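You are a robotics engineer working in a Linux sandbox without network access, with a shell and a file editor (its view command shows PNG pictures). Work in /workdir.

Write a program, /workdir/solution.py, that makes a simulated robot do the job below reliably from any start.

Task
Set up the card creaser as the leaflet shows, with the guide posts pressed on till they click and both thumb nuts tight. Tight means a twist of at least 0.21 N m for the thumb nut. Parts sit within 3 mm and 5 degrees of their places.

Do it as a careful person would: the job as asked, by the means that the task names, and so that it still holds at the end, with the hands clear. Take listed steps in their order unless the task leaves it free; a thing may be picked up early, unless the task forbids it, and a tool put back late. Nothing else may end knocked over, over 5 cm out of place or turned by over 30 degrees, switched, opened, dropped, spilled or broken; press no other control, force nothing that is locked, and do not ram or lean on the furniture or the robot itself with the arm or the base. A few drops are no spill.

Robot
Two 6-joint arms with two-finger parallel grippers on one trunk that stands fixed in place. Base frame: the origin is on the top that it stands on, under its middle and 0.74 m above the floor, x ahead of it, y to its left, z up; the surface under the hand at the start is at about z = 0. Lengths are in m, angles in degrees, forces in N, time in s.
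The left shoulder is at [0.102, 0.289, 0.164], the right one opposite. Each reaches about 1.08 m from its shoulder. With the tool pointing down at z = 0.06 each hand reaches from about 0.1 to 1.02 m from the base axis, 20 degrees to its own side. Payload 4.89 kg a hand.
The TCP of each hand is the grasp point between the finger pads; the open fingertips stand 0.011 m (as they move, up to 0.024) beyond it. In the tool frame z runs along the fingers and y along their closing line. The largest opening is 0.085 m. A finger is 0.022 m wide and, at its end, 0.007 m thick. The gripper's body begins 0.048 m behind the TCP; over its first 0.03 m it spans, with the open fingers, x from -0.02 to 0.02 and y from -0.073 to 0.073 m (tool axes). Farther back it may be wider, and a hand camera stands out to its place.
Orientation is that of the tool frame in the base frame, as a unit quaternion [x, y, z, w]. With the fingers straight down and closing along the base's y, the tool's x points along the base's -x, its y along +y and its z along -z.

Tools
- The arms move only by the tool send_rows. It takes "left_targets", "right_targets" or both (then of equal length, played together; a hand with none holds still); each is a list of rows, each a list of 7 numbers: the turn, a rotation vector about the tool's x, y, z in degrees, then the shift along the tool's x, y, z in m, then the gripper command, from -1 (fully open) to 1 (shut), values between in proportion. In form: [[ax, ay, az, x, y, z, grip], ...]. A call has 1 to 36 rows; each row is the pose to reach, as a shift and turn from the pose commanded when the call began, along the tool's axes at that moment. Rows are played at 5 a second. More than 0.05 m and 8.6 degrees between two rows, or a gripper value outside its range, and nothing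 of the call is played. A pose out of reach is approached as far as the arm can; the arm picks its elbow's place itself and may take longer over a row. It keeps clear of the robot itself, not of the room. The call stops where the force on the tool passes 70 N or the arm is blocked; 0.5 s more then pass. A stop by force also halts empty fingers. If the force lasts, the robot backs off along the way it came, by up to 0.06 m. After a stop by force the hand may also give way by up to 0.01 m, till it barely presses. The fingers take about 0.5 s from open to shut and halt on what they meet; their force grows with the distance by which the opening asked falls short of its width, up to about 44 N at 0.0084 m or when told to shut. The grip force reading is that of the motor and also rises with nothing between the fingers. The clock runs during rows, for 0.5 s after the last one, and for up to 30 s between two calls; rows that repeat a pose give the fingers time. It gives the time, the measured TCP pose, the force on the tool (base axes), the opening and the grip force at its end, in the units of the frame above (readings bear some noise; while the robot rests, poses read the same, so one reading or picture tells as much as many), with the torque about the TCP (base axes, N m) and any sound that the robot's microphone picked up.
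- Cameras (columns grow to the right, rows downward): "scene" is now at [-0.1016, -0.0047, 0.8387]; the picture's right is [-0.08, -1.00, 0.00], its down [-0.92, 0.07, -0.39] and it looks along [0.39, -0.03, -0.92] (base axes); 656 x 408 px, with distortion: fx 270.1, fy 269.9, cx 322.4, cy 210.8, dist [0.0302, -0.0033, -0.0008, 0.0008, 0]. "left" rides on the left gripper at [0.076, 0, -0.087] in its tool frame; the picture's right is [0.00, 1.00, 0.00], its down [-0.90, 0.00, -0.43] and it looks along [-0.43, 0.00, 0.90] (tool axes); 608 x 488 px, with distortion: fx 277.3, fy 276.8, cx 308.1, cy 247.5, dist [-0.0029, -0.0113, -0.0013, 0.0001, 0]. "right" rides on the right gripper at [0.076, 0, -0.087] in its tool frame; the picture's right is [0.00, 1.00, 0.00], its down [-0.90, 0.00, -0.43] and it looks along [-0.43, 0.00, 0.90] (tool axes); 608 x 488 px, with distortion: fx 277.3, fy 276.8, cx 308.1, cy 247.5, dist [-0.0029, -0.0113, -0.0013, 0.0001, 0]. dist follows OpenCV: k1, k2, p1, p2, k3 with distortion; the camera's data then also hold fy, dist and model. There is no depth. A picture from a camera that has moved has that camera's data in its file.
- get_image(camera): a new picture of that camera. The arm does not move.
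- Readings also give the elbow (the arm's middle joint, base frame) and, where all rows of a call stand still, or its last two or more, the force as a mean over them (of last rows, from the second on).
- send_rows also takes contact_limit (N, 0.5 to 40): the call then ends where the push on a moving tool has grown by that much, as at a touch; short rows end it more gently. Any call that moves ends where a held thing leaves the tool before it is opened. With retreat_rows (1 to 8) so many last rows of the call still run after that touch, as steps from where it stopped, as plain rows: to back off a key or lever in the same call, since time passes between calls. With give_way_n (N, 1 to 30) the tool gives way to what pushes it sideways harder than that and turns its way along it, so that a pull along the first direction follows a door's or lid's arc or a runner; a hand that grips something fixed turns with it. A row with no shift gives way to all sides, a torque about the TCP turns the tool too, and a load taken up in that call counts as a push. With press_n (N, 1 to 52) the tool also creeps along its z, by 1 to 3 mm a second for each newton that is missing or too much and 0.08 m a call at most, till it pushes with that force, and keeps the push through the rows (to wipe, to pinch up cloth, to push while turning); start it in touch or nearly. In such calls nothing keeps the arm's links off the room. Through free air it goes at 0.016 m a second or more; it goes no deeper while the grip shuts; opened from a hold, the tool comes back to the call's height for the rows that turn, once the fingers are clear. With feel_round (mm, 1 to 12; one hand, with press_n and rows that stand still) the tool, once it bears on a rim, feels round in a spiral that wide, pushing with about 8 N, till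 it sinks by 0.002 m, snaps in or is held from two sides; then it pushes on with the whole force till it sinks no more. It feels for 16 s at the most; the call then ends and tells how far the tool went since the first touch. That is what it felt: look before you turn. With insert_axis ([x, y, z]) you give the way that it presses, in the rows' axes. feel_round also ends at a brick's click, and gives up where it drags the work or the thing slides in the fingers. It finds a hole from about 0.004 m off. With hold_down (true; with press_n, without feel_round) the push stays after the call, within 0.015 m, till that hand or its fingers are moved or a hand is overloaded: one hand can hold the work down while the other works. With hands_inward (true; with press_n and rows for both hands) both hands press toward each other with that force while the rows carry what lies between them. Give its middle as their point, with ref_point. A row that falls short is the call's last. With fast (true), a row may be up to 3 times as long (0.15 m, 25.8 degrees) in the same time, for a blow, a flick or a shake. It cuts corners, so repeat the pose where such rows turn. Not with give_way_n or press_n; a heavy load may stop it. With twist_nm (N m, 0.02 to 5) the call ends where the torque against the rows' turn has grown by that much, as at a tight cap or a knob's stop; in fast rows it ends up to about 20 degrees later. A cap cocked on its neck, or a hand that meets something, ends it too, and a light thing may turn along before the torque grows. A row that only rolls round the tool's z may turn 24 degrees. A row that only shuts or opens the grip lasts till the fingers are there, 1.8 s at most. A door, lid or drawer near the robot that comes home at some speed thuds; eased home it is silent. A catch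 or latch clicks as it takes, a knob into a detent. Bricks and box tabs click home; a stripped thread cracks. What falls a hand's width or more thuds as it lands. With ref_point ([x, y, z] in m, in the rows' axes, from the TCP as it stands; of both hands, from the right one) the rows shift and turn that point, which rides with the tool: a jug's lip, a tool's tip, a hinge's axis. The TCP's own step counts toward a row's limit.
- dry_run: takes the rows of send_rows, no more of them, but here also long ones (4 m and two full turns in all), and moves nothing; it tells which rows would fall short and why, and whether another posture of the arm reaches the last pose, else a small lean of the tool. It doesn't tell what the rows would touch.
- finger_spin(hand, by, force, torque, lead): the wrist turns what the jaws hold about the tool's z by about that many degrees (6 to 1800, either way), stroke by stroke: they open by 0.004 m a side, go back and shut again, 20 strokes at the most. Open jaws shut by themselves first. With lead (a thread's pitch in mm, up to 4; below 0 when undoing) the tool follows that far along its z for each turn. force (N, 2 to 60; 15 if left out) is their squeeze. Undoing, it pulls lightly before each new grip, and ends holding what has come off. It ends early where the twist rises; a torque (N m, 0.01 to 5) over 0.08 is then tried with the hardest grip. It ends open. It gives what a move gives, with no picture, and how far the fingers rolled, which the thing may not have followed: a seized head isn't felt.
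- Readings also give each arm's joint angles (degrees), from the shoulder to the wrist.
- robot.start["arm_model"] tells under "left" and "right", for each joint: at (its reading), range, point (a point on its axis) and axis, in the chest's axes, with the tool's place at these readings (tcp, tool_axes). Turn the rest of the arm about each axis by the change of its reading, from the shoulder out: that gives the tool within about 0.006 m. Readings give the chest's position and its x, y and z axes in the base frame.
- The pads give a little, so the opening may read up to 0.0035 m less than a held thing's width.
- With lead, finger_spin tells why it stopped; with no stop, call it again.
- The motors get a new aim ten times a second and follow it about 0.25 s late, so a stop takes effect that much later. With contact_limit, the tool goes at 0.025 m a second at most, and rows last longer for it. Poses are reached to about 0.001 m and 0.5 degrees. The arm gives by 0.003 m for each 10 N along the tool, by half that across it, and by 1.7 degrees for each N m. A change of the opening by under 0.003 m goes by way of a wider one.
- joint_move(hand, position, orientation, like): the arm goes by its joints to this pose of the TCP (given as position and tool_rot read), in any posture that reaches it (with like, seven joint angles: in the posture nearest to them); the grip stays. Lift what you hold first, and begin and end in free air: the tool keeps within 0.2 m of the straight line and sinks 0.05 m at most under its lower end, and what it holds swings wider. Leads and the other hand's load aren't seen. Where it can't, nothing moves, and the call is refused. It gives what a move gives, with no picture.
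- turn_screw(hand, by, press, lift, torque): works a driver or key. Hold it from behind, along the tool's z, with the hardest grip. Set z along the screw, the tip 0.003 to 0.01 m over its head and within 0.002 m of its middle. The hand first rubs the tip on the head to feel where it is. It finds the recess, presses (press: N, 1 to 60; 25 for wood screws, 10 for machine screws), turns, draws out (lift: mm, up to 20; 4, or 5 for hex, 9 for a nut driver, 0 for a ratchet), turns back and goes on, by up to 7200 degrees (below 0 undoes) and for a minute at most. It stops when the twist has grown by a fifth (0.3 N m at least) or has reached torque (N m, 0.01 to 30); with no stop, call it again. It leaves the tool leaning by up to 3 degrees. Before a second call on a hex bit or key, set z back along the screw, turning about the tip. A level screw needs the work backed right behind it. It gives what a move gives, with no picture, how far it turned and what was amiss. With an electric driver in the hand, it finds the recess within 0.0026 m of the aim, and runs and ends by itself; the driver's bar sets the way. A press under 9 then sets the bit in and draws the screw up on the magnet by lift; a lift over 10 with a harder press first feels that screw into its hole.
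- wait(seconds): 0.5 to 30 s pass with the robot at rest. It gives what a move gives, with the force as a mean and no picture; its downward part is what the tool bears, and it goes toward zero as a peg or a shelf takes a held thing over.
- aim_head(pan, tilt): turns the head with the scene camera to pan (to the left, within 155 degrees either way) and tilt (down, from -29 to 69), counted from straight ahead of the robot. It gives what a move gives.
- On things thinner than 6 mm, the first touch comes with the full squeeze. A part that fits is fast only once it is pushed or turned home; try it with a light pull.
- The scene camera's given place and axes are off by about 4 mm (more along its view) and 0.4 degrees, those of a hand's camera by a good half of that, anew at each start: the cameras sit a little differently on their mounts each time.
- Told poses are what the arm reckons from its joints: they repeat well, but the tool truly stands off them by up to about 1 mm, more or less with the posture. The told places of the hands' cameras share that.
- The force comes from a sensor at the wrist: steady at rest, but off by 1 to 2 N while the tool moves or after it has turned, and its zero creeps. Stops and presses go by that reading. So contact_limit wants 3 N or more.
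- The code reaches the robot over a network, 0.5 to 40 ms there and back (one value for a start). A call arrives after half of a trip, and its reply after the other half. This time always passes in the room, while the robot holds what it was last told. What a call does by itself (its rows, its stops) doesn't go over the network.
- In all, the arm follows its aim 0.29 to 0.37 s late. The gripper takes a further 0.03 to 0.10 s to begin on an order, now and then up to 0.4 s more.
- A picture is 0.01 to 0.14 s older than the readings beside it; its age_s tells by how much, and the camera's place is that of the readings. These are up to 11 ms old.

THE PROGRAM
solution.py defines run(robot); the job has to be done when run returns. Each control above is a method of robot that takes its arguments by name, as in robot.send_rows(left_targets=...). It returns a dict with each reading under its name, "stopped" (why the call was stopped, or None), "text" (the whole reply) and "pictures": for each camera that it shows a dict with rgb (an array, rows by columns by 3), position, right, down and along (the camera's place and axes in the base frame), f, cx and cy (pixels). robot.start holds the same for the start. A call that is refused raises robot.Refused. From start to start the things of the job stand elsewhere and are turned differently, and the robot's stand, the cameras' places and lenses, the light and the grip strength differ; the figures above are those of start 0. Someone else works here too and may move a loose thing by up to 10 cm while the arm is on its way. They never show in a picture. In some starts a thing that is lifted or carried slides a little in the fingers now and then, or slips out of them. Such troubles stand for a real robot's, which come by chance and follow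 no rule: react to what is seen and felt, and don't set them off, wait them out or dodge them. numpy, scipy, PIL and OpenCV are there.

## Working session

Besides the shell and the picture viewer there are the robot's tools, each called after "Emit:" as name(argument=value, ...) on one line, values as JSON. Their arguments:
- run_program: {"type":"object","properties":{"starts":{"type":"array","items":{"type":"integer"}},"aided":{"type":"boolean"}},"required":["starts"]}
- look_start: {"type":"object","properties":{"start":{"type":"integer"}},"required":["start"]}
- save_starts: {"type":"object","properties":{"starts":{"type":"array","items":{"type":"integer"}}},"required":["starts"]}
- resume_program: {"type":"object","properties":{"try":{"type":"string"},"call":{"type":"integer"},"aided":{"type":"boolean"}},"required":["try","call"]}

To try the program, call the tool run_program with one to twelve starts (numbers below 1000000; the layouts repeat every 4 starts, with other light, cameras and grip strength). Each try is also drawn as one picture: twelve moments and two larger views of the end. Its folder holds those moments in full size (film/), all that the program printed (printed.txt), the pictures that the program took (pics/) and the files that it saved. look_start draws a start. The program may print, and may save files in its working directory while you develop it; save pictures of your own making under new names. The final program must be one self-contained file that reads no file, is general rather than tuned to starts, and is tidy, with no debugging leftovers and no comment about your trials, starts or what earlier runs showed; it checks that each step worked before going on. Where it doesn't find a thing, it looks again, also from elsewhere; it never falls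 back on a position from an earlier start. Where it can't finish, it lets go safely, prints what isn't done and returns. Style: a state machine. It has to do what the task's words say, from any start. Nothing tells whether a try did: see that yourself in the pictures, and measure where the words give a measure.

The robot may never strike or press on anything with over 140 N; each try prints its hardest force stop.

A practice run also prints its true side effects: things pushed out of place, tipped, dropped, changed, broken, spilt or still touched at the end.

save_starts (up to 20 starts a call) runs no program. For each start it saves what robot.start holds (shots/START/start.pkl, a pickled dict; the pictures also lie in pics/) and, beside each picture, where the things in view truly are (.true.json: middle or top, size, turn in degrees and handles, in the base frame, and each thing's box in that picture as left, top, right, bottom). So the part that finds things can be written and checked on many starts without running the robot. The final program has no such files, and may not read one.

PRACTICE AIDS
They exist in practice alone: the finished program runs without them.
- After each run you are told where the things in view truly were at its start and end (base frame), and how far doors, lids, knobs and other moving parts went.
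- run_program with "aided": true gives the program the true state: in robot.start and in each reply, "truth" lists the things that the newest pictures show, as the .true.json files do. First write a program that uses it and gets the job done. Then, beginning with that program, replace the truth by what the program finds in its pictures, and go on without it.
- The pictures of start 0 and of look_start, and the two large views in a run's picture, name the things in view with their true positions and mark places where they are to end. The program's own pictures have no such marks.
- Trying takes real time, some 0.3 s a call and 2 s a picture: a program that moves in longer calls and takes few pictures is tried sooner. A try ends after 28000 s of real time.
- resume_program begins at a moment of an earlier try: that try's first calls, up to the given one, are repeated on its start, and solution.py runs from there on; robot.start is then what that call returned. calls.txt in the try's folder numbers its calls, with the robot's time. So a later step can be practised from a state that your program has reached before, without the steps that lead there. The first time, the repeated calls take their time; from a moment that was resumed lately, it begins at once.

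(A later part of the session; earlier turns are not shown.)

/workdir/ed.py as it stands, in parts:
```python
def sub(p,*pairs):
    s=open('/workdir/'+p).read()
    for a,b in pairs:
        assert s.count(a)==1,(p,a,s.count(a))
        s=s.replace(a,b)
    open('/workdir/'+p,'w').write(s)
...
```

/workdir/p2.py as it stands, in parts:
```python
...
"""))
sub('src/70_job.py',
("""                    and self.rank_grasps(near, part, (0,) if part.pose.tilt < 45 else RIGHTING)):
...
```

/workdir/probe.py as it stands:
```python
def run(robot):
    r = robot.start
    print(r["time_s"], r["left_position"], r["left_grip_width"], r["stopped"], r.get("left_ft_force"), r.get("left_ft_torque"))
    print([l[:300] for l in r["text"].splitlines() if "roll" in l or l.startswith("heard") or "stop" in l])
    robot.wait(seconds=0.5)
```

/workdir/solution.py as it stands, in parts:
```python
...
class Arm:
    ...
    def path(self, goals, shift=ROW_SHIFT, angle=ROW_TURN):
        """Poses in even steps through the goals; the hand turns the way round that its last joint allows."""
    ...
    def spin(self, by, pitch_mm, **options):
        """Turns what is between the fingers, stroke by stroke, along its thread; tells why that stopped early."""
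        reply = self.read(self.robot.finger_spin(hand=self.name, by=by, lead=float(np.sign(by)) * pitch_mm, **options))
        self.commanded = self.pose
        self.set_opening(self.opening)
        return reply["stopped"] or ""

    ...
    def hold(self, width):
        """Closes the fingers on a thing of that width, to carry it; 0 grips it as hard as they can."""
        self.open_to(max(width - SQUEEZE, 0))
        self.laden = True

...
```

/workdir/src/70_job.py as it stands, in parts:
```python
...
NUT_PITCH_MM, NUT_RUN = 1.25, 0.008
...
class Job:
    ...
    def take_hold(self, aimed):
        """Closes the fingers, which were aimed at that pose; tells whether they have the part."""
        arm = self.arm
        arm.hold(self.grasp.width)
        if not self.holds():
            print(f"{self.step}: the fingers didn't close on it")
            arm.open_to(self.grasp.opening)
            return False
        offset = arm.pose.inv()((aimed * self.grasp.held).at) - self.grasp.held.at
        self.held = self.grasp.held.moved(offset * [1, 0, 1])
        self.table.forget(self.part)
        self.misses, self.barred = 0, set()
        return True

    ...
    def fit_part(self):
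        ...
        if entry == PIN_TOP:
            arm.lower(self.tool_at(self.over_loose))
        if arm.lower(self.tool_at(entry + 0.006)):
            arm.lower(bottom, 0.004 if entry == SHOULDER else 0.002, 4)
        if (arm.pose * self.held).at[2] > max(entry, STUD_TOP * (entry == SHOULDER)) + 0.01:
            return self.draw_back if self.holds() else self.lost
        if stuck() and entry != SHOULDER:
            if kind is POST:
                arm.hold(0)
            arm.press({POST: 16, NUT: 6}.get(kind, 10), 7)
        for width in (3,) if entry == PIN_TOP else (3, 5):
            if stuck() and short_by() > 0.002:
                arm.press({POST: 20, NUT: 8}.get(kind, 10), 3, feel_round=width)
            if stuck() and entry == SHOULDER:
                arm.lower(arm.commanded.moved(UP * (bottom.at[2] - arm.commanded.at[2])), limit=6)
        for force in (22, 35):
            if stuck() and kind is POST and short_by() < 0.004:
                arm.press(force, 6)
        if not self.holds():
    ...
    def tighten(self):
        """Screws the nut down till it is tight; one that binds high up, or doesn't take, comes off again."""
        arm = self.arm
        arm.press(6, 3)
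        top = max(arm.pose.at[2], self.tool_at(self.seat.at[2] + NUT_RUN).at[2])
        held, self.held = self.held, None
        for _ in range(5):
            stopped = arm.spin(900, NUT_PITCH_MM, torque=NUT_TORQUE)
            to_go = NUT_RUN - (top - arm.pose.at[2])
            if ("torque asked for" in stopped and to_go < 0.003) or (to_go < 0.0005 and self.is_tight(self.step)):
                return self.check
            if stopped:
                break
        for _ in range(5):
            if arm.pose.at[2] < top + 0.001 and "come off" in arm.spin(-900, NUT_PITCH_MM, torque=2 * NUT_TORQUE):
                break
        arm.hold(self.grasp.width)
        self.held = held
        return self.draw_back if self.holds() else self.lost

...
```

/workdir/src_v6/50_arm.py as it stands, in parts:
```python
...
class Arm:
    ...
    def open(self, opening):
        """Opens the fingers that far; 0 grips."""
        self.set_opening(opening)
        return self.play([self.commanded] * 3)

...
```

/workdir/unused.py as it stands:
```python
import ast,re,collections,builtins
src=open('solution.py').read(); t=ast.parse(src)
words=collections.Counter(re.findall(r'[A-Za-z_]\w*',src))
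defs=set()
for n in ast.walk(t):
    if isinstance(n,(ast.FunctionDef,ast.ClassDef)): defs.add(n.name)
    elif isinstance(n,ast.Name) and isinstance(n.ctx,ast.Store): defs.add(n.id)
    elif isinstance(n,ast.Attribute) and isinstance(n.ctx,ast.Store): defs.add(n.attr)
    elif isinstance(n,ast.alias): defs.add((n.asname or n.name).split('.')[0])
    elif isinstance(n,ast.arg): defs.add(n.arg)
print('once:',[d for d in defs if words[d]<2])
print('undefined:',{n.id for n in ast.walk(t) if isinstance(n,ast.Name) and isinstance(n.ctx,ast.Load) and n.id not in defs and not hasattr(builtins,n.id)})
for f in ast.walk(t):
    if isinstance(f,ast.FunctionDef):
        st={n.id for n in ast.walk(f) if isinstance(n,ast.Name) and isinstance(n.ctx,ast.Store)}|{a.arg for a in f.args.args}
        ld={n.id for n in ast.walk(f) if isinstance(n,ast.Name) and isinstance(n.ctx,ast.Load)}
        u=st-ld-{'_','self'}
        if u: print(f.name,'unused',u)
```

Emit:
run_program(starts=[60,61,62,63,64,65,66,67,68,69])

```text
start 60: the program ran to its end; ended at 1541 s after 788 calls; force stops 0; side effects: none; picture: runs/038_start60/film.png
truly, at the start (base frame, m): red spacer middle [0.313, 0.21, 0.019], turned -97.0 degrees; ridged wheel middle [0.114, 0.239, 0.007], turned -68.0 degrees; blue spacer middle [0.338, 0.328, 0.034], turned -90.0 degrees; ridged wheel middle [0.276, 0.272, 0.007], turned -84.0 degrees; yellow spacer middle [0.361, 0.061, 0.009], turned -104.0 degrees; red spacer middle [0.084, -0.046, 0.019], turned -122.0 degrees; grooved wheel middle [0.068, -0.119, 0.007], turned -103.0 degrees; blue spacer middle [0.302, -0.308, 0.034], turned -114.0 degrees; grooved wheel middle [0.216, -0.203, 0.007], turned -121.0 degrees; yellow spacer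 middle [0.295, -0.111, 0.009], turned -122.0 degrees; card guide middle [0.44, 0.125, 0.023], turned -105.0 degrees; bridge bar middle [0.424, -0.14, 0.006], turned -115.0 degrees; guide post middle [0.199, 0.246, 0.024], turned -89.0 degrees; thumb nut middle [0.19, 0.333, 0.009], turned -66.0 degrees; guide post middle [0.343, -0.232, 0.024], turned -93.0 degrees; thumb nut middle [0.12, -0.213, 0.009], turned -70.0 degrees
truly, at the end (base frame, m): ridged wheel middle [0.245, 0.075, 0.14], turned 144.0 degrees; blue spacer middle [0.245, 0.076, 0.099], turned -90.0 degrees; ridged wheel middle [0.245, 0.075, 0.058], turned 136.0 degrees; yellow spacer middle [0.245, 0.075, 0.156], turned -15.0 degrees; grooved wheel middle [0.245, 0.025, 0.14], turned -101.0 degrees; blue spacer middle [0.245, 0.025, 0.099], turned -112.0 degrees; grooved wheel middle [0.245, 0.025, 0.058], turned -127.0 degrees; yellow spacer middle [0.245, 0.025, 0.156], turned -121.0 degrees; card guide middle [0.189, 0.05, 0.037], turned -90.0 degrees; bridge bar middle [0.245, 0.05, 0.172], turned -90.0 degrees; thumb nut middle [0.245, 0.025, 0.186], turned 140.0 degrees; thumb nut middle [0.245, 0.075, 0.186], turned -97.0 degrees
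guide post on the black side: done
guide post on the amber side: done
card guide: done
red spacer on the amber side: done
red spacer on the black side: done
grooved wheel on the black side: done
ridged wheel on the amber side: done
blue spacer on the amber side: done
blue spacer on the black side: done
grooved wheel on the black side: done
ridged wheel on the amber side: done
yellow spacer on the amber side: done
yellow spacer on the black side: done
bridge bar: the right hand didn't get where it was sent: stopped in row 25 (right hand): the held thing left the tool; the commanded pose is now the measured one
bridge bar: it slipped out of the fingers
bridge bar: done
thumb nut on the amber side: the right hand didn't get where it was sent: stopped in row 8 (right hand): the held thing left the tool; the commanded pose is now the measured one
thumb nut on the amber side: it slipped out of the fingers
thumb nut on the amber side: the left hand didn't get where it was sent: stopped in row 8 (left hand): the held thing left the tool; the commanded pose is now the measured one
thumb nut on the amber side: it slipped out of the fingers
thumb nut on the amber side: done
thumb nut on the black side: the left hand didn't get where it was sent: stopped in row 30 (left hand): the held thing left the tool; the commanded pose is now the measured one
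thumb nut on the black side: it slipped out of the fingers
thumb nut on the black side: done
thumb nut on the black side: it stands a twist of 0.26 N m
thumb nut on the amber side: it stands a twist of 0.26 N m
the card creaser is set up

start 61: the program ran to its end; ended at 1241 s after 595 calls; force stops 0; side effects: none; picture: runs/038_start61/film.png
truly, at the start (base frame, m): red spacer middle [0.068, 0.1, 0.019], turned -100.0 degrees; ridged wheel middle [0.104, 0.166, 0.007], turned -80.0 degrees; blue spacer middle [0.381, 0.35, 0.034], turned -64.0 degrees; ridged wheel middle [0.27, 0.277, 0.007], turned -93.0 degrees; yellow spacer middle [0.184, 0.181, 0.009], turned -125.0 degrees; red spacer middle [0.089, -0.028, 0.019], turned -100.0 degrees; grooved wheel middle [0.084, -0.103, 0.007], turned -63.0 degrees; blue spacer middle [0.258, -0.3, 0.034], turned -89.0 degrees; grooved wheel middle [0.352, -0.162, 0.007], turned -90.0 degrees; yellow spacer middle [0.214, -0.148, 0.009], turned -117.0 degrees; card guide middle [0.416, 0.189, 0.023], turned -69.0 degrees; bridge bar middle [0.363, -0.021, 0.006], turned -114.0 degrees; guide post middle [0.321, 0.373, 0.024], turned -60.0 degrees; guide post middle [0.265, -0.199, 0.024], turned -129.0 degrees; thumb nut middle [0.17, -0.295, 0.009], turned -69.0 degrees; leaflet middle [0.599, 0.123, 0.133], turned -77.0 degrees
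truly, at the end (base frame, m): red spacer middle [0.245, 0.076, 0.033], turned 153.0 degrees; ridged wheel middle [0.245, 0.075, 0.14], turned -170.0 degrees; blue spacer middle [0.245, 0.075, 0.099], turned -66.0 degrees; ridged wheel middle [0.245, 0.075, 0.058], turned -165.0 degrees; yellow spacer middle [0.245, 0.075, 0.156], turned -125.0 degrees; grooved wheel middle [0.245, 0.024, 0.14], turned -64.0 degrees; blue spacer middle [0.245, 0.025, 0.099], turned 61.0 degrees; grooved wheel middle [0.245, 0.024, 0.058], turned -91.0 degrees; yellow spacer middle [0.245, 0.025, 0.156], turned -118.0 degrees; card guide middle [0.189, 0.05, 0.037], turned -90.0 degrees; bridge bar middle [0.246, 0.05, 0.172], turned -90.0 degrees; thumb nut middle [0.245, 0.075, 0.186], turned 64.0 degrees; thumb nut middle [0.245, 0.025, 0.186], turned 103.0 degrees; leaflet middle [0.599, 0.123, 0.133], turned -77.0 degrees
guide post on the black side: done
guide post on the amber side: done
card guide: done
red spacer on the amber side: done
red spacer on the black side: done
grooved wheel on the black side: done
ridged wheel on the amber side: the right hand didn't get where it was sent: stopped in row 8 (right hand): the held thing left the tool; the commanded pose is now the measured one
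ridged wheel on the amber side: it slipped out of the fingers
ridged wheel on the amber side: the right hand didn't get where it was sent: stopped in row 19 (right hand): the held thing left the tool; the commanded pose is now the measured one
ridged wheel on the amber side: it slipped out of the fingers
ridged wheel on the amber side: done
blue spacer on the amber side: done
blue spacer on the black side: done
grooved wheel on the black side: done
ridged wheel on the amber side: done
yellow spacer on the amber side: done
yellow spacer on the black side: done
bridge bar: done
thumb nut on the amber side: done
thumb nut on the black side: done
thumb nut on the black side: it stands a twist of 0.26 N m
thumb nut on the amber side: it stands a twist of 0.26 N m
the card creaser is set up

start 62: the program ran to its end; ended at 1109 s after 511 calls; force stops 0; side effects: none; picture: runs/038_start62/film.png
truly, at the start (base frame, m): red spacer middle [0.085, 0.085, 0.019], turned -66.0 degrees; ridged wheel middle [0.176, 0.276, 0.007], turned -90.0 degrees; blue spacer middle [0.37, 0.298, 0.034], turned -90.0 degrees; ridged wheel middle [0.264, 0.291, 0.007], turned -92.0 degrees; yellow spacer middle [0.324, 0.198, 0.009], turned -91.0 degrees; red spacer middle [0.065, -0.058, 0.019], turned -115.0 degrees; grooved wheel middle [0.099, -0.135, 0.007], turned -116.0 degrees; blue spacer middle [0.362, -0.195, 0.034], turned -70.0 degrees; grooved wheel middle [0.32, -0.12, 0.007], turned -102.0 degrees; yellow spacer middle [0.239, -0.096, 0.009], turned -88.0 degrees; card guide middle [0.405, 0.119, 0.023], turned -71.0 degrees; bridge bar middle [0.403, -0.04, 0.006], turned -121.0 degrees; guide post middle [0.201, 0.224, 0.024], turned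 -78.0 degrees; guide post middle [0.294, -0.236, 0.024], turned -67.0 degrees; thumb nut middle [0.2, -0.24, 0.009], turned -95.0 degrees; leaflet middle [0.636, 0.163, 0.133], turned -93.0 degrees
truly, at the end (base frame, m): ridged wheel middle [0.245, 0.075, 0.14], turned 47.0 degrees; blue spacer middle [0.245, 0.075, 0.099], turned -90.0 degrees; ridged wheel middle [0.245, 0.075, 0.058], turned 124.0 degrees; yellow spacer middle [0.245, 0.075, 0.156], turned -91.0 degrees; red spacer middle [0.245, 0.025, 0.032], turned -169.0 degrees; grooved wheel middle [0.245, 0.025, 0.058], turned -119.0 degrees; blue spacer middle [0.245, 0.025, 0.099], turned -72.0 degrees; grooved wheel middle [0.245, 0.024, 0.14], turned -102.0 degrees; yellow spacer middle [0.245, 0.025, 0.156], turned -87.0 degrees; card guide middle [0.189, 0.05, 0.037], turned -90.0 degrees; bridge bar middle [0.245, 0.05, 0.172], turned -90.0 degrees; thumb nut middle [0.245, 0.075, 0.186], turned 116.0 degrees; thumb nut middle [0.245, 0.025, 0.186], turned 21.0 degrees; leaflet middle [0.636, 0.163, 0.133], turned -93.0 degrees
guide post on the black side: done
guide post on the amber side: done
card guide: done
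red spacer on the amber side: done
red spacer on the black side: done
grooved wheel on the black side: done
ridged wheel on the amber side: done
blue spacer on the amber side: done
blue spacer on the black side: done
grooved wheel on the black side: done
ridged wheel on the amber side: done
yellow spacer on the amber side: done
yellow spacer on the black side: done
bridge bar: done
thumb nut on the amber side: done
thumb nut on the black side: done
thumb nut on the black side: it stands a twist of 0.26 N m
thumb nut on the amber side: it stands a twist of 0.26 N m
the card creaser is set up

start 63: the program ran to its end; ended at 1151 s after 517 calls; force stops 0; side effects: none; picture: runs/038_start63/film.png
truly, at the start (base frame, m): red spacer middle [0.127, 0.088, 0.019], turned -67.0 degrees; ridged wheel middle [0.084, 0.188, 0.007], turned -62.0 degrees; blue spacer middle [0.353, 0.39, 0.034], turned -88.0 degrees; ridged wheel middle [0.2, 0.272, 0.007], turned -118.0 degrees; yellow spacer middle [0.27, 0.175, 0.009], turned -79.0 degrees; red spacer middle [0.116, -0.048, 0.019], turned -86.0 degrees; grooved wheel middle [0.173, -0.208, 0.007], turned -108.0 degrees; blue spacer middle [0.399, -0.277, 0.034], turned -122.0 degrees; grooved wheel middle [0.267, -0.179, 0.007], turned -61.0 degrees; yellow spacer middle [0.283, -0.1, 0.009], turned -75.0 degrees; card guide middle [0.356, 0.156, 0.023], turned -70.0 degrees; bridge bar middle [0.424, -0.034, 0.006], turned -119.0 degrees; guide post middle [0.421, 0.246, 0.024], turned -121.0 degrees; guide post middle [0.35, -0.218, 0.024], turned -93.0 degrees; thumb nut middle [0.106, -0.203, 0.009], turned -104.0 degrees; leaflet middle [0.626, -0.049, 0.133], turned -92.0 degrees
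truly, at the end (base frame, m): red spacer middle [0.245, 0.075, 0.033], turned -140.0 degrees; ridged wheel middle [0.245, 0.075, 0.14], turned -168.0 degrees; blue spacer middle [0.245, 0.075, 0.099], turned -88.0 degrees; ridged wheel middle [0.245, 0.075, 0.058], turned 83.0 degrees; yellow spacer middle [0.245, 0.075, 0.156], turned -78.0 degrees; red spacer middle [0.245, 0.025, 0.032], turned -106.0 degrees; grooved wheel middle [0.245, 0.025, 0.058], turned 11.0 degrees; blue spacer middle [0.245, 0.025, 0.099], turned -123.0 degrees; grooved wheel middle [0.245, 0.025, 0.14], turned -58.0 degrees; yellow spacer middle [0.245, 0.025, 0.156], turned -75.0 degrees; card guide middle [0.189, 0.05, 0.037], turned -90.0 degrees; bridge bar middle [0.245, 0.049, 0.172], turned -90.0 degrees; thumb nut middle [0.245, 0.075, 0.186], turned 25.0 degrees; thumb nut middle [0.245, 0.025, 0.186], turned -6.0 degrees
guide post on the black side: done
guide post on the amber side: done
card guide: done
red spacer on the amber side: done
red spacer on the black side: done
grooved wheel on the black side: done
ridged wheel on the amber side: done
blue spacer on the amber side: done
blue spacer on the black side: done
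grooved wheel on the black side: done
ridged wheel on the amber side: done
yellow spacer on the amber side: done
yellow spacer on the black side: done
bridge bar: done
thumb nut on the amber side: done
thumb nut on the black side: done
thumb nut on the black side: it stands a twist of 0.26 N m
thumb nut on the amber side: it stands a twist of 0.26 N m
the card creaser is set up

start 64: the program ran to its end; ended at 1349 s after 666 calls; force stops 0; side effects: none; picture: runs/038_start64/film.png
truly, at the start (base frame, m): red spacer middle [0.313, 0.21, 0.019], turned -97.0 degrees; ridged wheel middle [0.114, 0.239, 0.007], turned -68.0 degrees; blue spacer middle [0.338, 0.328, 0.034], turned -90.0 degrees; ridged wheel middle [0.276, 0.272, 0.007], turned -84.0 degrees; yellow spacer middle [0.361, 0.061, 0.009], turned -104.0 degrees; red spacer middle [0.084, -0.046, 0.019], turned -122.0 degrees; grooved wheel middle [0.068, -0.119, 0.007], turned -103.0 degrees; blue spacer middle [0.302, -0.308, 0.034], turned -114.0 degrees; grooved wheel middle [0.216, -0.203, 0.007], turned -121.0 degrees; yellow spacer middle [0.295, -0.111, 0.009], turned -122.0 degrees; card guide middle [0.44, 0.125, 0.023], turned -105.0 degrees; bridge bar middle [0.424, -0.14, 0.006], turned -115.0 degrees; guide post middle [0.199, 0.246, 0.024], turned -89.0 degrees; thumb nut middle [0.19, 0.333, 0.009], turned -66.0 degrees; guide post middle [0.343, -0.232, 0.024], turned -93.0 degrees; thumb nut middle [0.12, -0.213, 0.009], turned -70.0 degrees
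truly, at the end (base frame, m): red spacer middle [0.245, 0.076, 0.033], turned -108.0 degrees; ridged wheel middle [0.245, 0.075, 0.14], turned 144.0 degrees; blue spacer middle [0.245, 0.076, 0.099], turned -82.0 degrees; ridged wheel middle [0.245, 0.075, 0.058], turned 144.0 degrees; red spacer middle [0.245, 0.025, 0.032], turned -160.0 degrees; grooved wheel middle [0.245, 0.025, 0.14], turned -103.0 degrees; blue spacer middle [0.245, 0.024, 0.099], turned -107.0 degrees; grooved wheel middle [0.245, 0.024, 0.058], turned -124.0 degrees; yellow spacer middle [0.245, 0.025, 0.156], turned -122.0 degrees; card guide middle [0.189, 0.05, 0.037], turned -90.0 degrees; bridge bar middle [0.246, 0.05, 0.172], turned -90.0 degrees; guide post middle [0.301, 0.061, 0.038], turned 131.0 degrees; thumb nut middle [0.245, 0.075, 0.186], turned -3.0 degrees; guide post middle [0.301, 0.039, 0.038], turned 76.0 degrees; thumb nut middle [0.245, 0.025, 0.186], turned -155.0 degrees
guide post on the black side: done
guide post on the amber side: done
card guide: the left hand didn't get where it was sent: stopped in row 8 (left hand): the held thing left the tool; the commanded pose is now the measured one
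card guide: it slipped out of the fingers
card guide: done
red spacer on the amber side: done
red spacer on the black side: done
grooved wheel on the black side: done
ridged wheel on the amber side: done
blue spacer on the amber side: done
blue spacer on the black side: done
grooved wheel on the black side: done
ridged wheel on the amber side: done
yellow spacer on the amber side: done
yellow spacer on the black side: done
bridge bar: done
thumb nut on the amber side: the right hand didn't get where it was sent: stopped in row 10 (right hand): the held thing left the tool; the commanded pose is now the measured one
thumb nut on the amber side: it slipped out of the fingers
thumb nut on the amber side: done
thumb nut on the black side: the left hand didn't get where it was sent: stopped in row 35 (left hand): the held thing left the tool; the commanded pose is now the measured one
thumb nut on the black side: it slipped out of the fingers
thumb nut on the black side: the right hand didn't get where it was sent: stopped in row 34 (right hand): the held thing left the tool; the commanded pose is now the measured one
thumb nut on the black side: it slipped out of the fingers
thumb nut on the black side: done
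thumb nut on the black side: it stands a twist of 0.26 N m
thumb nut on the amber side: it stands a twist of 0.26 N m
the card creaser is set up

start 65: the program ran to its end; ended at 1191 s after 549 calls; force stops 0; side effects: none; picture: runs/038_start65/film.png
truly, at the start (base frame, m): red spacer middle [0.068, 0.1, 0.019], turned -100.0 degrees; ridged wheel middle [0.104, 0.166, 0.007], turned -80.0 degrees; blue spacer middle [0.381, 0.35, 0.034], turned -64.0 degrees; ridged wheel middle [0.27, 0.277, 0.007], turned -93.0 degrees; yellow spacer middle [0.184, 0.181, 0.009], turned -125.0 degrees; red spacer middle [0.089, -0.028, 0.019], turned -100.0 degrees; grooved wheel middle [0.084, -0.103, 0.007], turned -63.0 degrees; blue spacer middle [0.258, -0.3, 0.034], turned -89.0 degrees; grooved wheel middle [0.352, -0.162, 0.007], turned -90.0 degrees; yellow spacer middle [0.214, -0.148, 0.009], turned -117.0 degrees; card guide middle [0.416, 0.189, 0.023], turned -69.0 degrees; bridge bar middle [0.363, -0.021, 0.006], turned -114.0 degrees; guide post middle [0.321, 0.373, 0.024], turned -60.0 degrees; guide post middle [0.265, -0.199, 0.024], turned -129.0 degrees; thumb nut middle [0.17, -0.295, 0.009], turned -69.0 degrees; leaflet middle [0.599, 0.123, 0.133], turned -77.0 degrees
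truly, at the end (base frame, m): ridged wheel middle [0.245, 0.075, 0.14], turned -169.0 degrees; blue spacer middle [0.245, 0.075, 0.099], turned -66.0 degrees; ridged wheel middle [0.245, 0.075, 0.058], turned 131.0 degrees; yellow spacer middle [0.245, 0.075, 0.156], turned -125.0 degrees; grooved wheel middle [0.245, 0.025, 0.14], turned -64.0 degrees; blue spacer middle [0.245, 0.025, 0.099], turned 75.0 degrees; grooved wheel middle [0.245, 0.025, 0.058], turned -91.0 degrees; yellow spacer middle [0.245, 0.025, 0.156], turned -117.0 degrees; card guide middle [0.189, 0.05, 0.037], turned -90.0 degrees; bridge bar middle [0.245, 0.05, 0.172], turned -90.0 degrees; guide post middle [0.301, 0.061, 0.038], turned -95.0 degrees; thumb nut middle [0.245, 0.075, 0.186], turned 68.0 degrees; guide post middle [0.301, 0.039, 0.038], turned -140.0 degrees; thumb nut middle [0.245, 0.025, 0.186], turned 103.0 degrees; leaflet middle [0.599, 0.123, 0.133], turned -77.0 degrees
guide post on the black side: done
guide post on the amber side: done
card guide: done
red spacer on the amber side: done
red spacer on the black side: done
grooved wheel on the black side: done
ridged wheel on the amber side: done
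blue spacer on the amber side: done
blue spacer on the black side: done
grooved wheel on the black side: done
ridged wheel on the amber side: done
yellow spacer on the amber side: done
yellow spacer on the black side: done
bridge bar: done
thumb nut on the amber side: done
thumb nut on the black side: done
thumb nut on the black side: it stands a twist of 0.26 N m
thumb nut on the amber side: it stands a twist of 0.26 N m
the card creaser is set up

start 66: the program ran to its end; ended at 1119 s after 535 calls; force stops 0; side effects: none; picture: runs/038_start66/film.png
truly, at the start (base frame, m): red spacer middle [0.085, 0.085, 0.019], turned -66.0 degrees; ridged wheel middle [0.176, 0.276, 0.007], turned -90.0 degrees; blue spacer middle [0.37, 0.298, 0.034], turned -90.0 degrees; ridged wheel middle [0.264, 0.291, 0.007], turned -92.0 degrees; yellow spacer middle [0.324, 0.198, 0.009], turned -91.0 degrees; red spacer middle [0.065, -0.058, 0.019], turned -115.0 degrees; grooved wheel middle [0.099, -0.135, 0.007], turned -116.0 degrees; blue spacer middle [0.361, -0.195, 0.034], turned -70.0 degrees; grooved wheel middle [0.32, -0.12, 0.007], turned -102.0 degrees; yellow spacer middle [0.239, -0.096, 0.009], turned -88.0 degrees; card guide middle [0.405, 0.119, 0.023], turned -71.0 degrees; bridge bar middle [0.403, -0.04, 0.006], turned -121.0 degrees; guide post middle [0.201, 0.224, 0.024], turned -78.0 degrees; guide post middle [0.294, -0.236, 0.024], turned -67.0 degrees; thumb nut middle [0.2, -0.24, 0.009], turned -95.0 degrees; leaflet middle [0.636, 0.163, 0.133], turned -93.0 degrees
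truly, at the end (base frame, m): ridged wheel middle [0.245, 0.076, 0.14], turned 44.0 degrees; blue spacer middle [0.245, 0.075, 0.099], turned -90.0 degrees; ridged wheel middle [0.245, 0.075, 0.058], turned 119.0 degrees; yellow spacer middle [0.245, 0.075, 0.156], turned -91.0 degrees; red spacer middle [0.245, 0.025, 0.032], turned -169.0 degrees; grooved wheel middle [0.245, 0.025, 0.058], turned -119.0 degrees; blue spacer middle [0.245, 0.024, 0.099], turned -73.0 degrees; grooved wheel middle [0.245, 0.025, 0.14], turned -102.0 degrees; yellow spacer middle [0.245, 0.025, 0.156], turned -88.0 degrees; card guide middle [0.189, 0.049, 0.037], turned -90.0 degrees; bridge bar middle [0.245, 0.049, 0.172], turned -90.0 degrees; thumb nut middle [0.245, 0.075, 0.186], turned 121.0 degrees; thumb nut middle [0.245, 0.025, 0.186], turned 17.0 degrees; leaflet middle [0.636, 0.163, 0.133], turned -93.0 degrees
guide post on the black side: done
guide post on the amber side: done
card guide: done
red spacer on the amber side: done
red spacer on the black side: done
grooved wheel on the black side: done
ridged wheel on the amber side: done
blue spacer on the amber side: done
blue spacer on the black side: done
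grooved wheel on the black side: done
ridged wheel on the amber side: done
yellow spacer on the amber side: done
yellow spacer on the black side: done
bridge bar: done
thumb nut on the amber side: done
thumb nut on the black side: done
thumb nut on the black side: it stands a twist of 0.26 N m
thumb nut on the amber side: it stands a twist of 0.26 N m
the card creaser is set up

start 67: the program ran to its end; ended at 1182 s after 518 calls; force stops 0; side effects: none; picture: runs/038_start67/film.png
truly, at the start (base frame, m): red spacer middle [0.127, 0.088, 0.019], turned -67.0 degrees; ridged wheel middle [0.084, 0.188, 0.007], turned -62.0 degrees; blue spacer middle [0.353, 0.39, 0.034], turned -88.0 degrees; ridged wheel middle [0.2, 0.272, 0.007], turned -118.0 degrees; yellow spacer middle [0.27, 0.175, 0.009], turned -79.0 degrees; red spacer middle [0.116, -0.048, 0.019], turned -86.0 degrees; grooved wheel middle [0.173, -0.208, 0.007], turned -108.0 degrees; blue spacer middle [0.399, -0.277, 0.034], turned -122.0 degrees; grooved wheel middle [0.267, -0.179, 0.007], turned -61.0 degrees; yellow spacer middle [0.283, -0.1, 0.009], turned -75.0 degrees; card guide middle [0.356, 0.156, 0.023], turned -70.0 degrees; bridge bar middle [0.424, -0.034, 0.006], turned -119.0 degrees; guide post middle [0.421, 0.246, 0.024], turned -121.0 degrees; thumb nut middle [0.171, 0.345, 0.009], turned -102.0 degrees; guide post middle [0.35, -0.218, 0.024], turned -93.0 degrees; thumb nut middle [0.106, -0.203, 0.009], turned -104.0 degrees
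truly, at the end (base frame, m): ridged wheel middle [0.245, 0.075, 0.14], turned -168.0 degrees; blue spacer middle [0.245, 0.075, 0.099], turned -88.0 degrees; ridged wheel middle [0.245, 0.075, 0.058], turned 81.0 degrees; yellow spacer middle [0.245, 0.075, 0.156], turned -79.0 degrees; red spacer middle [0.245, 0.024, 0.032], turned -107.0 degrees; grooved wheel middle [0.245, 0.025, 0.058], turned 10.0 degrees; blue spacer middle [0.245, 0.025, 0.099], turned -122.0 degrees; grooved wheel middle [0.245, 0.025, 0.14], turned -57.0 degrees; yellow spacer middle [0.245, 0.025, 0.156], turned -76.0 degrees; card guide middle [0.189, 0.05, 0.037], turned -90.0 degrees; bridge bar middle [0.245, 0.051, 0.172], turned -90.0 degrees; guide post middle [0.301, 0.06, 0.038], turned -110.0 degrees; thumb nut middle [0.245, 0.075, 0.186], turned 25.0 degrees; guide post middle [0.301, 0.039, 0.038], turned -104.0 degrees; thumb nut middle [0.245, 0.025, 0.186], turned -5.0 degrees
guide post on the black side: done
guide post on the amber side: done
card guide: done
red spacer on the amber side: done
red spacer on the black side: done
grooved wheel on the black side: done
ridged wheel on the amber side: done
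blue spacer on the amber side: done
blue spacer on the black side: done
grooved wheel on the black side: done
ridged wheel on the amber side: done
yellow spacer on the amber side: done
yellow spacer on the black side: done
bridge bar: done
thumb nut on the amber side: done
thumb nut on the black side: done
thumb nut on the black side: it stands a twist of 0.26 N m
thumb nut on the amber side: it stands a twist of 0.26 N m
the card creaser is set up

start 68: the program ran to its end; ended at 1578 s after 532 calls; force stops 0; side effects: none; picture: runs/038_start68/film.png
truly, at the start (base frame, m): red spacer middle [0.313, 0.21, 0.019], turned -97.0 degrees; ridged wheel middle [0.114, 0.239, 0.007], turned -68.0 degrees; blue spacer middle [0.338, 0.328, 0.034], turned -90.0 degrees; ridged wheel middle [0.276, 0.272, 0.007], turned -84.0 degrees; yellow spacer middle [0.361, 0.061, 0.009], turned -104.0 degrees; red spacer middle [0.084, -0.046, 0.019], turned -122.0 degrees; grooved wheel middle [0.068, -0.119, 0.007], turned -103.0 degrees; blue spacer middle [0.302, -0.308, 0.034], turned -114.0 degrees; grooved wheel middle [0.216, -0.203, 0.007], turned -121.0 degrees; yellow spacer middle [0.295, -0.111, 0.009], turned -122.0 degrees; card guide middle [0.44, 0.125, 0.023], turned -105.0 degrees; bridge bar middle [0.424, -0.14, 0.006], turned -115.0 degrees; guide post middle [0.199, 0.246, 0.024], turned -89.0 degrees; thumb nut middle [0.19, 0.333, 0.009], turned -66.0 degrees; guide post middle [0.343, -0.232, 0.024], turned -93.0 degrees; thumb nut middle [0.12, -0.213, 0.009], turned -70.0 degrees
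truly, at the end (base frame, m): ridged wheel middle [0.245, 0.075, 0.14], turned 143.0 degrees; blue spacer middle [0.245, 0.076, 0.099], turned -89.0 degrees; ridged wheel middle [0.245, 0.075, 0.058], turned 138.0 degrees; yellow spacer middle [0.245, 0.075, 0.156], turned -14.0 degrees; grooved wheel middle [0.245, 0.025, 0.14], turned -101.0 degrees; blue spacer middle [0.245, 0.025, 0.099], turned -111.0 degrees; grooved wheel middle [0.245, 0.025, 0.058], turned -130.0 degrees; yellow spacer middle [0.245, 0.025, 0.156], turned -122.0 degrees; card guide middle [0.189, 0.05, 0.037], turned -90.0 degrees; bridge bar middle [0.246, 0.05, 0.172], turned -90.0 degrees; guide post middle [0.301, 0.061, 0.038], turned 132.0 degrees; thumb nut middle [0.245, 0.075, 0.186], turned 61.0 degrees; guide post middle [0.301, 0.039, 0.038], turned -103.0 degrees; thumb nut middle [0.245, 0.025, 0.186], turned 27.0 degrees
guide post on the black side: done
guide post on the amber side: done
card guide: done
red spacer on the amber side: done
red spacer on the black side: done
grooved wheel on the black side: done
ridged wheel on the amber side: done
blue spacer on the amber side: done
blue spacer on the black side: done
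grooved wheel on the black side: done
ridged wheel on the amber side: done
yellow spacer on the amber side: done
yellow spacer on the black side: done
bridge bar: done
thumb nut on the amber side: done
thumb nut on the black side: it didn't go on
thumb nut on the black side: it slipped out of the fingers
thumb nut on the black side: it didn't go on
thumb nut on the black side: it slipped out of the fingers
thumb nut on the black side: done
thumb nut on the black side: it stands a twist of 0.26 N m
thumb nut on the amber side: it stands a twist of 0.26 N m
the card creaser is set up

start 69: the program ran to its end; ended at 1672 s after 771 calls; force stops 0; side effects: none; picture: runs/038_start69/film.png
truly, at the start (base frame, m): red spacer middle [0.068, 0.1, 0.019], turned -100.0 degrees; ridged wheel middle [0.104, 0.166, 0.007], turned -80.0 degrees; blue spacer middle [0.381, 0.35, 0.034], turned -64.0 degrees; ridged wheel middle [0.27, 0.277, 0.007], turned -93.0 degrees; yellow spacer middle [0.184, 0.181, 0.009], turned -125.0 degrees; red spacer middle [0.089, -0.028, 0.019], turned -100.0 degrees; grooved wheel middle [0.084, -0.103, 0.007], turned -63.0 degrees; blue spacer middle [0.258, -0.3, 0.034], turned -89.0 degrees; grooved wheel middle [0.352, -0.162, 0.007], turned -90.0 degrees; yellow spacer middle [0.214, -0.148, 0.009], turned -117.0 degrees; card guide middle [0.416, 0.189, 0.023], turned -69.0 degrees; bridge bar middle [0.363, -0.021, 0.006], turned -114.0 degrees; guide post middle [0.321, 0.373, 0.024], turned -60.0 degrees; guide post middle [0.265, -0.199, 0.024], turned -129.0 degrees; thumb nut middle [0.17, -0.295, 0.009], turned -69.0 degrees; leaflet middle [0.599, 0.123, 0.133], turned -77.0 degrees
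truly, at the end (base frame, m): red spacer middle [0.245, 0.075, 0.033], turned 158.0 degrees; ridged wheel middle [0.245, 0.075, 0.14], turned -170.0 degrees; blue spacer middle [0.245, 0.075, 0.099], turned -65.0 degrees; ridged wheel middle [0.245, 0.075, 0.058], turned 136.0 degrees; yellow spacer middle [0.245, 0.075, 0.156], turned -125.0 degrees; grooved wheel middle [0.245, 0.025, 0.14], turned -59.0 degrees; blue spacer middle [0.245, 0.025, 0.099], turned 75.0 degrees; grooved wheel middle [0.245, 0.024, 0.058], turned -91.0 degrees; yellow spacer middle [0.245, 0.025, 0.156], turned -118.0 degrees; card guide middle [0.189, 0.05, 0.037], turned -90.0 degrees; bridge bar middle [0.245, 0.05, 0.172], turned -90.0 degrees; thumb nut middle [0.245, 0.075, 0.186], turned 53.0 degrees; guide post middle [0.301, 0.039, 0.038], turned 40.0 degrees; thumb nut middle [0.245, 0.025, 0.186], turned 105.0 degrees; leaflet middle [0.599, 0.123, 0.133], turned -77.0 degrees
guide post on the black side: done
guide post on the amber side: the right hand didn't get where it was sent: stopped in row 24 (right hand): the held thing left the tool; the commanded pose is now the measured one
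guide post on the amber side: it slipped out of the fingers
guide post on the amber side: done
card guide: done
red spacer on the amber side: done
red spacer on the black side: done
grooved wheel on the black side: done
ridged wheel on the amber side: done
blue spacer on the amber side: done
blue spacer on the black side: done
grooved wheel on the black side: done
ridged wheel on the amber side: done
yellow spacer on the amber side: done
yellow spacer on the black side: done
bridge bar: done
thumb nut on the amber side: done
thumb nut on the black side: done
thumb nut on the black side: it stands a twist of 0.26 N m
thumb nut on the amber side: it stands a twist of 0.26 N m
the card creaser is set up
```

```bash
cd /workdir; cmp solution.py final_c.py && echo same; python3 verify.py 038 >/dev/null; python3 - <<'EOF'
from PIL import Image
im=Image.open('v/verify.png'); im.resize((1500,600)).save('v/verify_s.png')
EOF
for s in 68 69; do echo "start $s"; grep -n finger_spin runs/038_start$s/calls.txt | awk '{printf "%s:%s ", $1,$2}'; echo; done; awk 'NR>=462 && NR<=520 {printf "%s:%s:%s ", $1,$2,substr($4,1,6)}' runs/038_start68/calls.txt; echo; ls runs/038_start68/pics/*.png | sort -t/ -k4 -n | tail -7; grep -c "slipped" runs/038_start6*/printed.txt
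```

```text
same
start 68
435:435:744.2 436:436:805.0 437:437:848.6 467:467:948.7 468:468:1011.5 477:477:1082.7 478:478:1149.7 490:490:1228.1 491:491:1295.9 492:492:1370.8 504:504:1441.8 505:505:1514.7 506:506:1527.3 
start 69
695:695:1226.0 696:696:1288.5 697:697:1369.9 735:735:1488.0 736:736:1550.2 745:745:1631.9 
462:891.2:send_r 463:892.6:send_r 464:894.4:send_r 465:895.5:send_r 466:896.7:send_r 467:948.7:finger 468:1011.5:finger 469:1011.5:dry_ru 470:1013.0:send_r 471:1018.4:send_r 472:1020.8:send_r 473:1021.8:wait 474:1023.2:send_r 475:1030.9:send_r 476:1032.3:send_r 477:1082.7:finger 478:1149.7:finger 479:1151.3:send_r 480:1153.2:send_r 481:1154.7:send_r 482:1154.8:dry_ru 483:1160.9:send_r 484:1161.9:wait 485:1161.9:get_im 486:1163.3:send_r 487:1165.2:send_r 488:1166.6:send_r 489:1167.8:send_r 490:1228.1:finger 491:1295.9:finger 492:1370.8:finger 493:1372.4:send_r 494:1374.5:send_r 495:1375.4:send_r 496:1375.5:dry_ru 497:1381.3:send_r 498:1382.3:wait 499:1382.4:get_im 500:1383.8:send_r 501:1385.7:send_r 502:1387.1:send_r 503:1388.3:send_r 504:1441.8:finger 505:1514.7:finger 506:1527.3:finger 507:1528.2:send_r 508:1528.2:dry_ru 509:1529.8:send_r 510:1530.8:wait 511:1530.8:get_im 512:1530.9:dry_ru 513:1532.3:send_r 514:1538.3:send_r 515:1540.8:send_r 516:1541.8:wait 517:1543.2:send_r 518:1548.0:send_r 519:1549.4:send_r 520:1550.2:send_r 
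runs/038_start68/pics/490_right.png
runs/038_start68/pics/498_left.png
runs/038_start68/pics/503_left.png
runs/038_start68/pics/509_left.png
runs/038_start68/pics/538_left.png
runs/038_start68/pics/555_left.png
runs/038_start68/pics/568_left.png
runs/038_start60/printed.txt:4
runs/038_start61/printed.txt:2
runs/038_start62/printed.txt:0
runs/038_start63/printed.txt:0
runs/038_start64/printed.txt:4
runs/038_start65/printed.txt:0
runs/038_start66/printed.txt:0
runs/038_start67/printed.txt:0
runs/038_start68/printed.txt:2
runs/038_start69/printed.txt:1
```

View /workdir/v/verify_s.png

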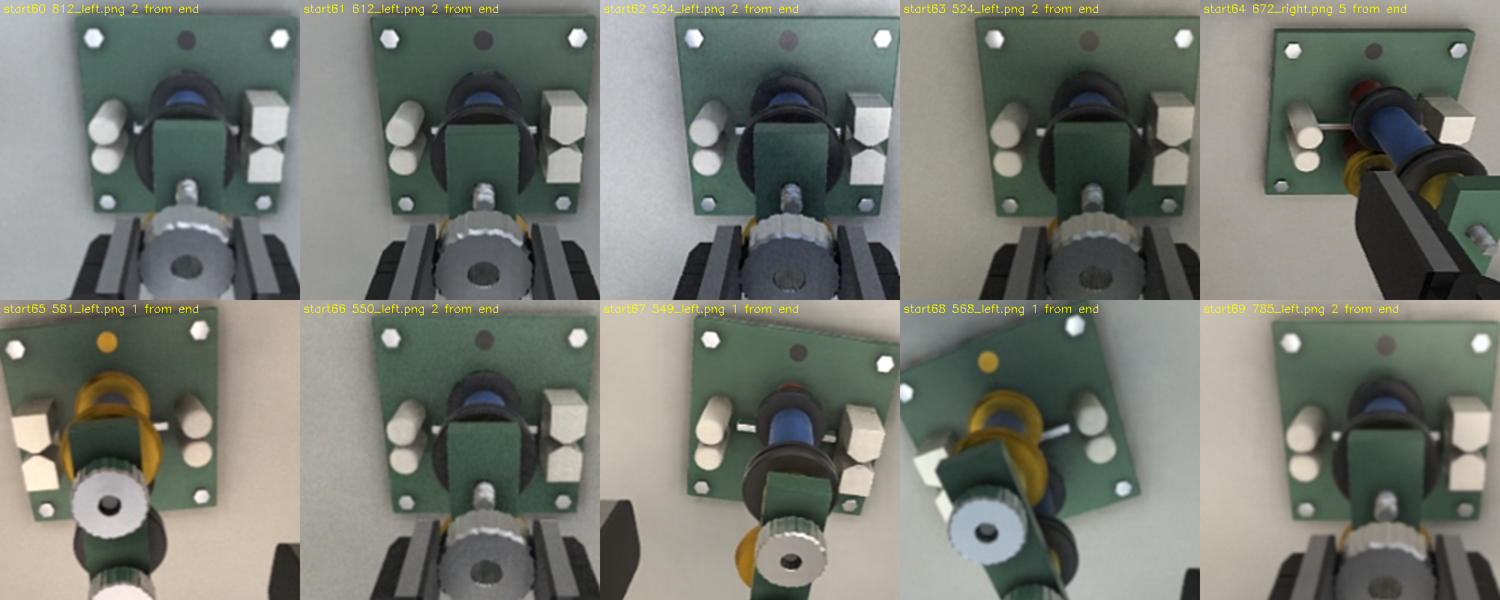

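```bash
cd /workdir; cp probe.py solution.py; python3 - <<'EOF'
from PIL import Image
import numpy as np
ims=[np.array(Image.open(f'runs/038_start68/pics/{n}.png').convert('RGB'))[100:400,150:460] for n in ('509_left','538_left','555_left','568_left')]
Image.fromarray(np.hstack(ims)).save('v/n68.png')
EOF
```

```text
(no output)
```

View /workdir/v/n68.png

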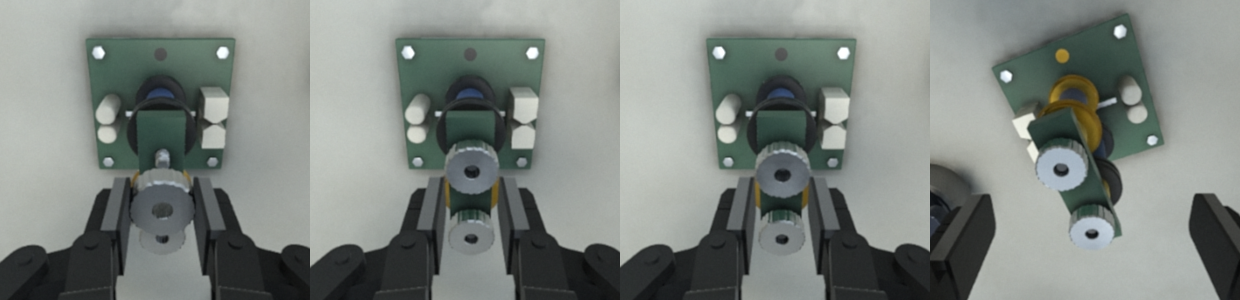

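Emit:
resume_program(try="038_start68", call=468)

```text
start 68: the program ran to its end; ended at 1013 s after 1 calls; force stops 0; side effects: none; picture: runs/039_start68/film.png
truly, at the start (base frame, m): red spacer middle [0.313, 0.21, 0.019], turned -97.0 degrees; ridged wheel middle [0.114, 0.239, 0.007], turned -68.0 degrees; blue spacer middle [0.338, 0.328, 0.034], turned -90.0 degrees; ridged wheel middle [0.276, 0.272, 0.007], turned -84.0 degrees; yellow spacer middle [0.361, 0.061, 0.009], turned -104.0 degrees; red spacer middle [0.084, -0.046, 0.019], turned -122.0 degrees; grooved wheel middle [0.068, -0.119, 0.007], turned -103.0 degrees; blue spacer middle [0.302, -0.308, 0.034], turned -114.0 degrees; grooved wheel middle [0.216, -0.203, 0.007], turned -121.0 degrees; yellow spacer middle [0.295, -0.111, 0.009], turned -122.0 degrees; card guide middle [0.44, 0.125, 0.023], turned -105.0 degrees; bridge bar middle [0.424, -0.14, 0.006], turned -115.0 degrees; guide post middle [0.199, 0.246, 0.024], turned -89.0 degrees; thumb nut middle [0.19, 0.333, 0.009], turned -66.0 degrees; guide post middle [0.343, -0.232, 0.024], turned -93.0 degrees; thumb nut middle [0.12, -0.213, 0.009], turned -70.0 degrees
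truly, at the end (base frame, m): red spacer middle [0.245, 0.075, 0.033], turned -102.0 degrees; ridged wheel middle [0.245, 0.075, 0.14], turned 143.0 degrees; blue spacer middle [0.245, 0.076, 0.099], turned -89.0 degrees; ridged wheel middle [0.245, 0.075, 0.058], turned 138.0 degrees; yellow spacer middle [0.245, 0.075, 0.156], turned -14.0 degrees; red spacer middle [0.245, 0.025, 0.032], turned -156.0 degrees; grooved wheel middle [0.245, 0.025, 0.14], turned -101.0 degrees; blue spacer middle [0.245, 0.025, 0.099], turned -111.0 degrees; grooved wheel middle [0.245, 0.025, 0.058], turned -130.0 degrees; yellow spacer middle [0.245, 0.025, 0.156], turned -122.0 degrees; card guide middle [0.189, 0.05, 0.037], turned -90.0 degrees; bridge bar middle [0.246, 0.05, 0.172], turned -90.0 degrees; thumb nut middle [0.245, 0.075, 0.186], turned 61.0 degrees; guide post middle [0.301, 0.039, 0.038], turned -103.0 degrees; thumb nut middle [0.245, 0.025, 0.188], turned 46.0 degrees; leaflet middle [0.646, -0.035, 0.133], turned -93.0 degrees
1011.5 [0.2446, 0.0246, 0.2047] 0.0439 None [-9.1, 6.3, 4.9] [-0.72, -1.22, -0.01]
['fingers rolled: 900.0']
```

```bash
cd /workdir; cp final_c.py solution.py
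```

```text
(no output)
```

```bash
cd /workdir; cp probe.py solution.py
```

```text
(no output)
```

Emit:
resume_program(try="038_start68", call=477)

```text
start 68: the program ran to its end; ended at 1084 s after 1 calls; force stops 0; side effects: none; picture: runs/040_start68/film.png
truly, at the start (base frame, m): red spacer middle [0.313, 0.21, 0.019], turned -97.0 degrees; ridged wheel middle [0.114, 0.239, 0.007], turned -68.0 degrees; blue spacer middle [0.338, 0.328, 0.034], turned -90.0 degrees; ridged wheel middle [0.276, 0.272, 0.007], turned -84.0 degrees; yellow spacer middle [0.361, 0.061, 0.009], turned -104.0 degrees; red spacer middle [0.084, -0.046, 0.019], turned -122.0 degrees; grooved wheel middle [0.068, -0.119, 0.007], turned -103.0 degrees; blue spacer middle [0.302, -0.308, 0.034], turned -114.0 degrees; grooved wheel middle [0.216, -0.203, 0.007], turned -121.0 degrees; yellow spacer middle [0.295, -0.111, 0.009], turned -122.0 degrees; card guide middle [0.44, 0.125, 0.023], turned -105.0 degrees; bridge bar middle [0.424, -0.14, 0.006], turned -115.0 degrees; guide post middle [0.199, 0.246, 0.024], turned -89.0 degrees; thumb nut middle [0.19, 0.333, 0.009], turned -66.0 degrees; guide post middle [0.343, -0.232, 0.024], turned -93.0 degrees; thumb nut middle [0.12, -0.213, 0.009], turned -70.0 degrees
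truly, at the end (base frame, m): red spacer middle [0.245, 0.075, 0.033], turned -102.0 degrees; ridged wheel middle [0.245, 0.075, 0.14], turned 143.0 degrees; blue spacer middle [0.245, 0.076, 0.099], turned -89.0 degrees; ridged wheel middle [0.245, 0.075, 0.058], turned 138.0 degrees; yellow spacer middle [0.245, 0.075, 0.156], turned -14.0 degrees; red spacer middle [0.245, 0.025, 0.032], turned -156.0 degrees; grooved wheel middle [0.245, 0.025, 0.14], turned -101.0 degrees; blue spacer middle [0.245, 0.025, 0.099], turned -111.0 degrees; grooved wheel middle [0.245, 0.025, 0.058], turned -130.0 degrees; yellow spacer middle [0.245, 0.025, 0.156], turned -122.0 degrees; card guide middle [0.189, 0.05, 0.037], turned -90.0 degrees; bridge bar middle [0.246, 0.05, 0.172], turned -90.0 degrees; guide post middle [0.301, 0.061, 0.038], turned 132.0 degrees; thumb nut middle [0.245, 0.075, 0.186], turned 61.0 degrees; guide post middle [0.301, 0.039, 0.038], turned -103.0 degrees; thumb nut middle [0.245, 0.025, 0.186], turned 27.0 degrees
1082.7 [0.245, 0.0243, 0.2108] 0.0852 the twist at the wrist rose to the torque asked for [-6.2, 5.3, 3.4] [-0.6, -0.82, -0.02]
['fingers rolled: 314.0', 'stopped: the twist at the wrist rose to the torque asked for']
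```

```bash
cd /workdir; cp final_c.py solution.py; grep -h -B1 -A1 "'lead'" runs/0[12]*/log.txt | grep "'lead'" | sed -E "s/.*'by': (-?[0-9]+).*\} \[[-0-9.]+, [-0-9.]+, ([0-9.]+)\].*strokes: [0-9]+'(.*)/\1 \3/" | cut -c1-110 | sort | uniq -c | sort -rn | head
```

```text
    104 900 ]
     52 900 , 'stopped: the twist at the wrist rose to the torque asked for']
     20 1200 ]
     10 1200 , 'stopped: the twist at the wrist rose to the torque asked for']
      7 720 , 'stopped: the twist at the wrist rose to the torque asked for']
```

```bash
cd /workdir; cp -r src src_v8; cat > /tmp/e.py <<'EOF'
import sys; sys.path.insert(0,'/workdir')
from ed import *
sub('src/70_job.py',
('''        held, self.held = self.held, None
        for _ in range(5):
            stopped = arm.spin(900''','''        held, self.held, to_go = self.held, None, NUT_RUN
        for _ in range(5):
            stopped = arm.spin(900'''),
('''            to_go = NUT_RUN - (top - arm.pose.at[2])
''','''            to_go = min(to_go, NUT_RUN - (top - arm.pose.at[2]))
'''),
('(to_go < 0.0005 and','(to_go < -0.0005 and'),
('''        arm.hold(self.grasp.width)
        self.held = held
''','''        arm.hold(0)
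        self.held = held
'''))
EOF
python3 /tmp/e.py; ./build.sh; python3 unused.py; awk 'length>130' solution.py | wc -l; cp solution.py final_d.py; grep -n -A22 "def tighten" solution.py
```

```text
once: ['__str__', '__mul__', '__call__']
undefined: {'trouble'}
0
1738:    def tighten(self):
1739-        """Screws the nut down till it is tight; one that binds high up, or doesn't take, comes off again."""
1740-        arm = self.arm
1741-        arm.press(6, 3)
1742-        top = max(arm.pose.at[2], self.tool_at(self.seat.at[2] + NUT_RUN).at[2])
1743-        held, self.held, to_go = self.held, None, NUT_RUN
1744-        for _ in range(5):
1745-            stopped = arm.spin(900, NUT_PITCH_MM, torque=NUT_TORQUE)
1746-            to_go = min(to_go, NUT_RUN - (top - arm.pose.at[2]))
1747-            if ("torque asked for" in stopped and to_go < 0.003) or (to_go < -0.0005 and self.is_tight(self.step)):
1748-                return self.check
1749-            if stopped:
1750-                break
1751-        for _ in range(5):
1752-            if arm.pose.at[2] < top + 0.001 and "come off" in arm.spin(-900, NUT_PITCH_MM, torque=2 * NUT_TORQUE):
1753-                break
1754-        arm.hold(0)
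1755-        self.held = held
1756-        return self.draw_back if self.holds() else self.lost
1757-
1758-    def check(self):
1759-        """Looks at the part from beside the creaser, from up to three places: it has to be in its seat."""
1760-        arm = self.arm
```

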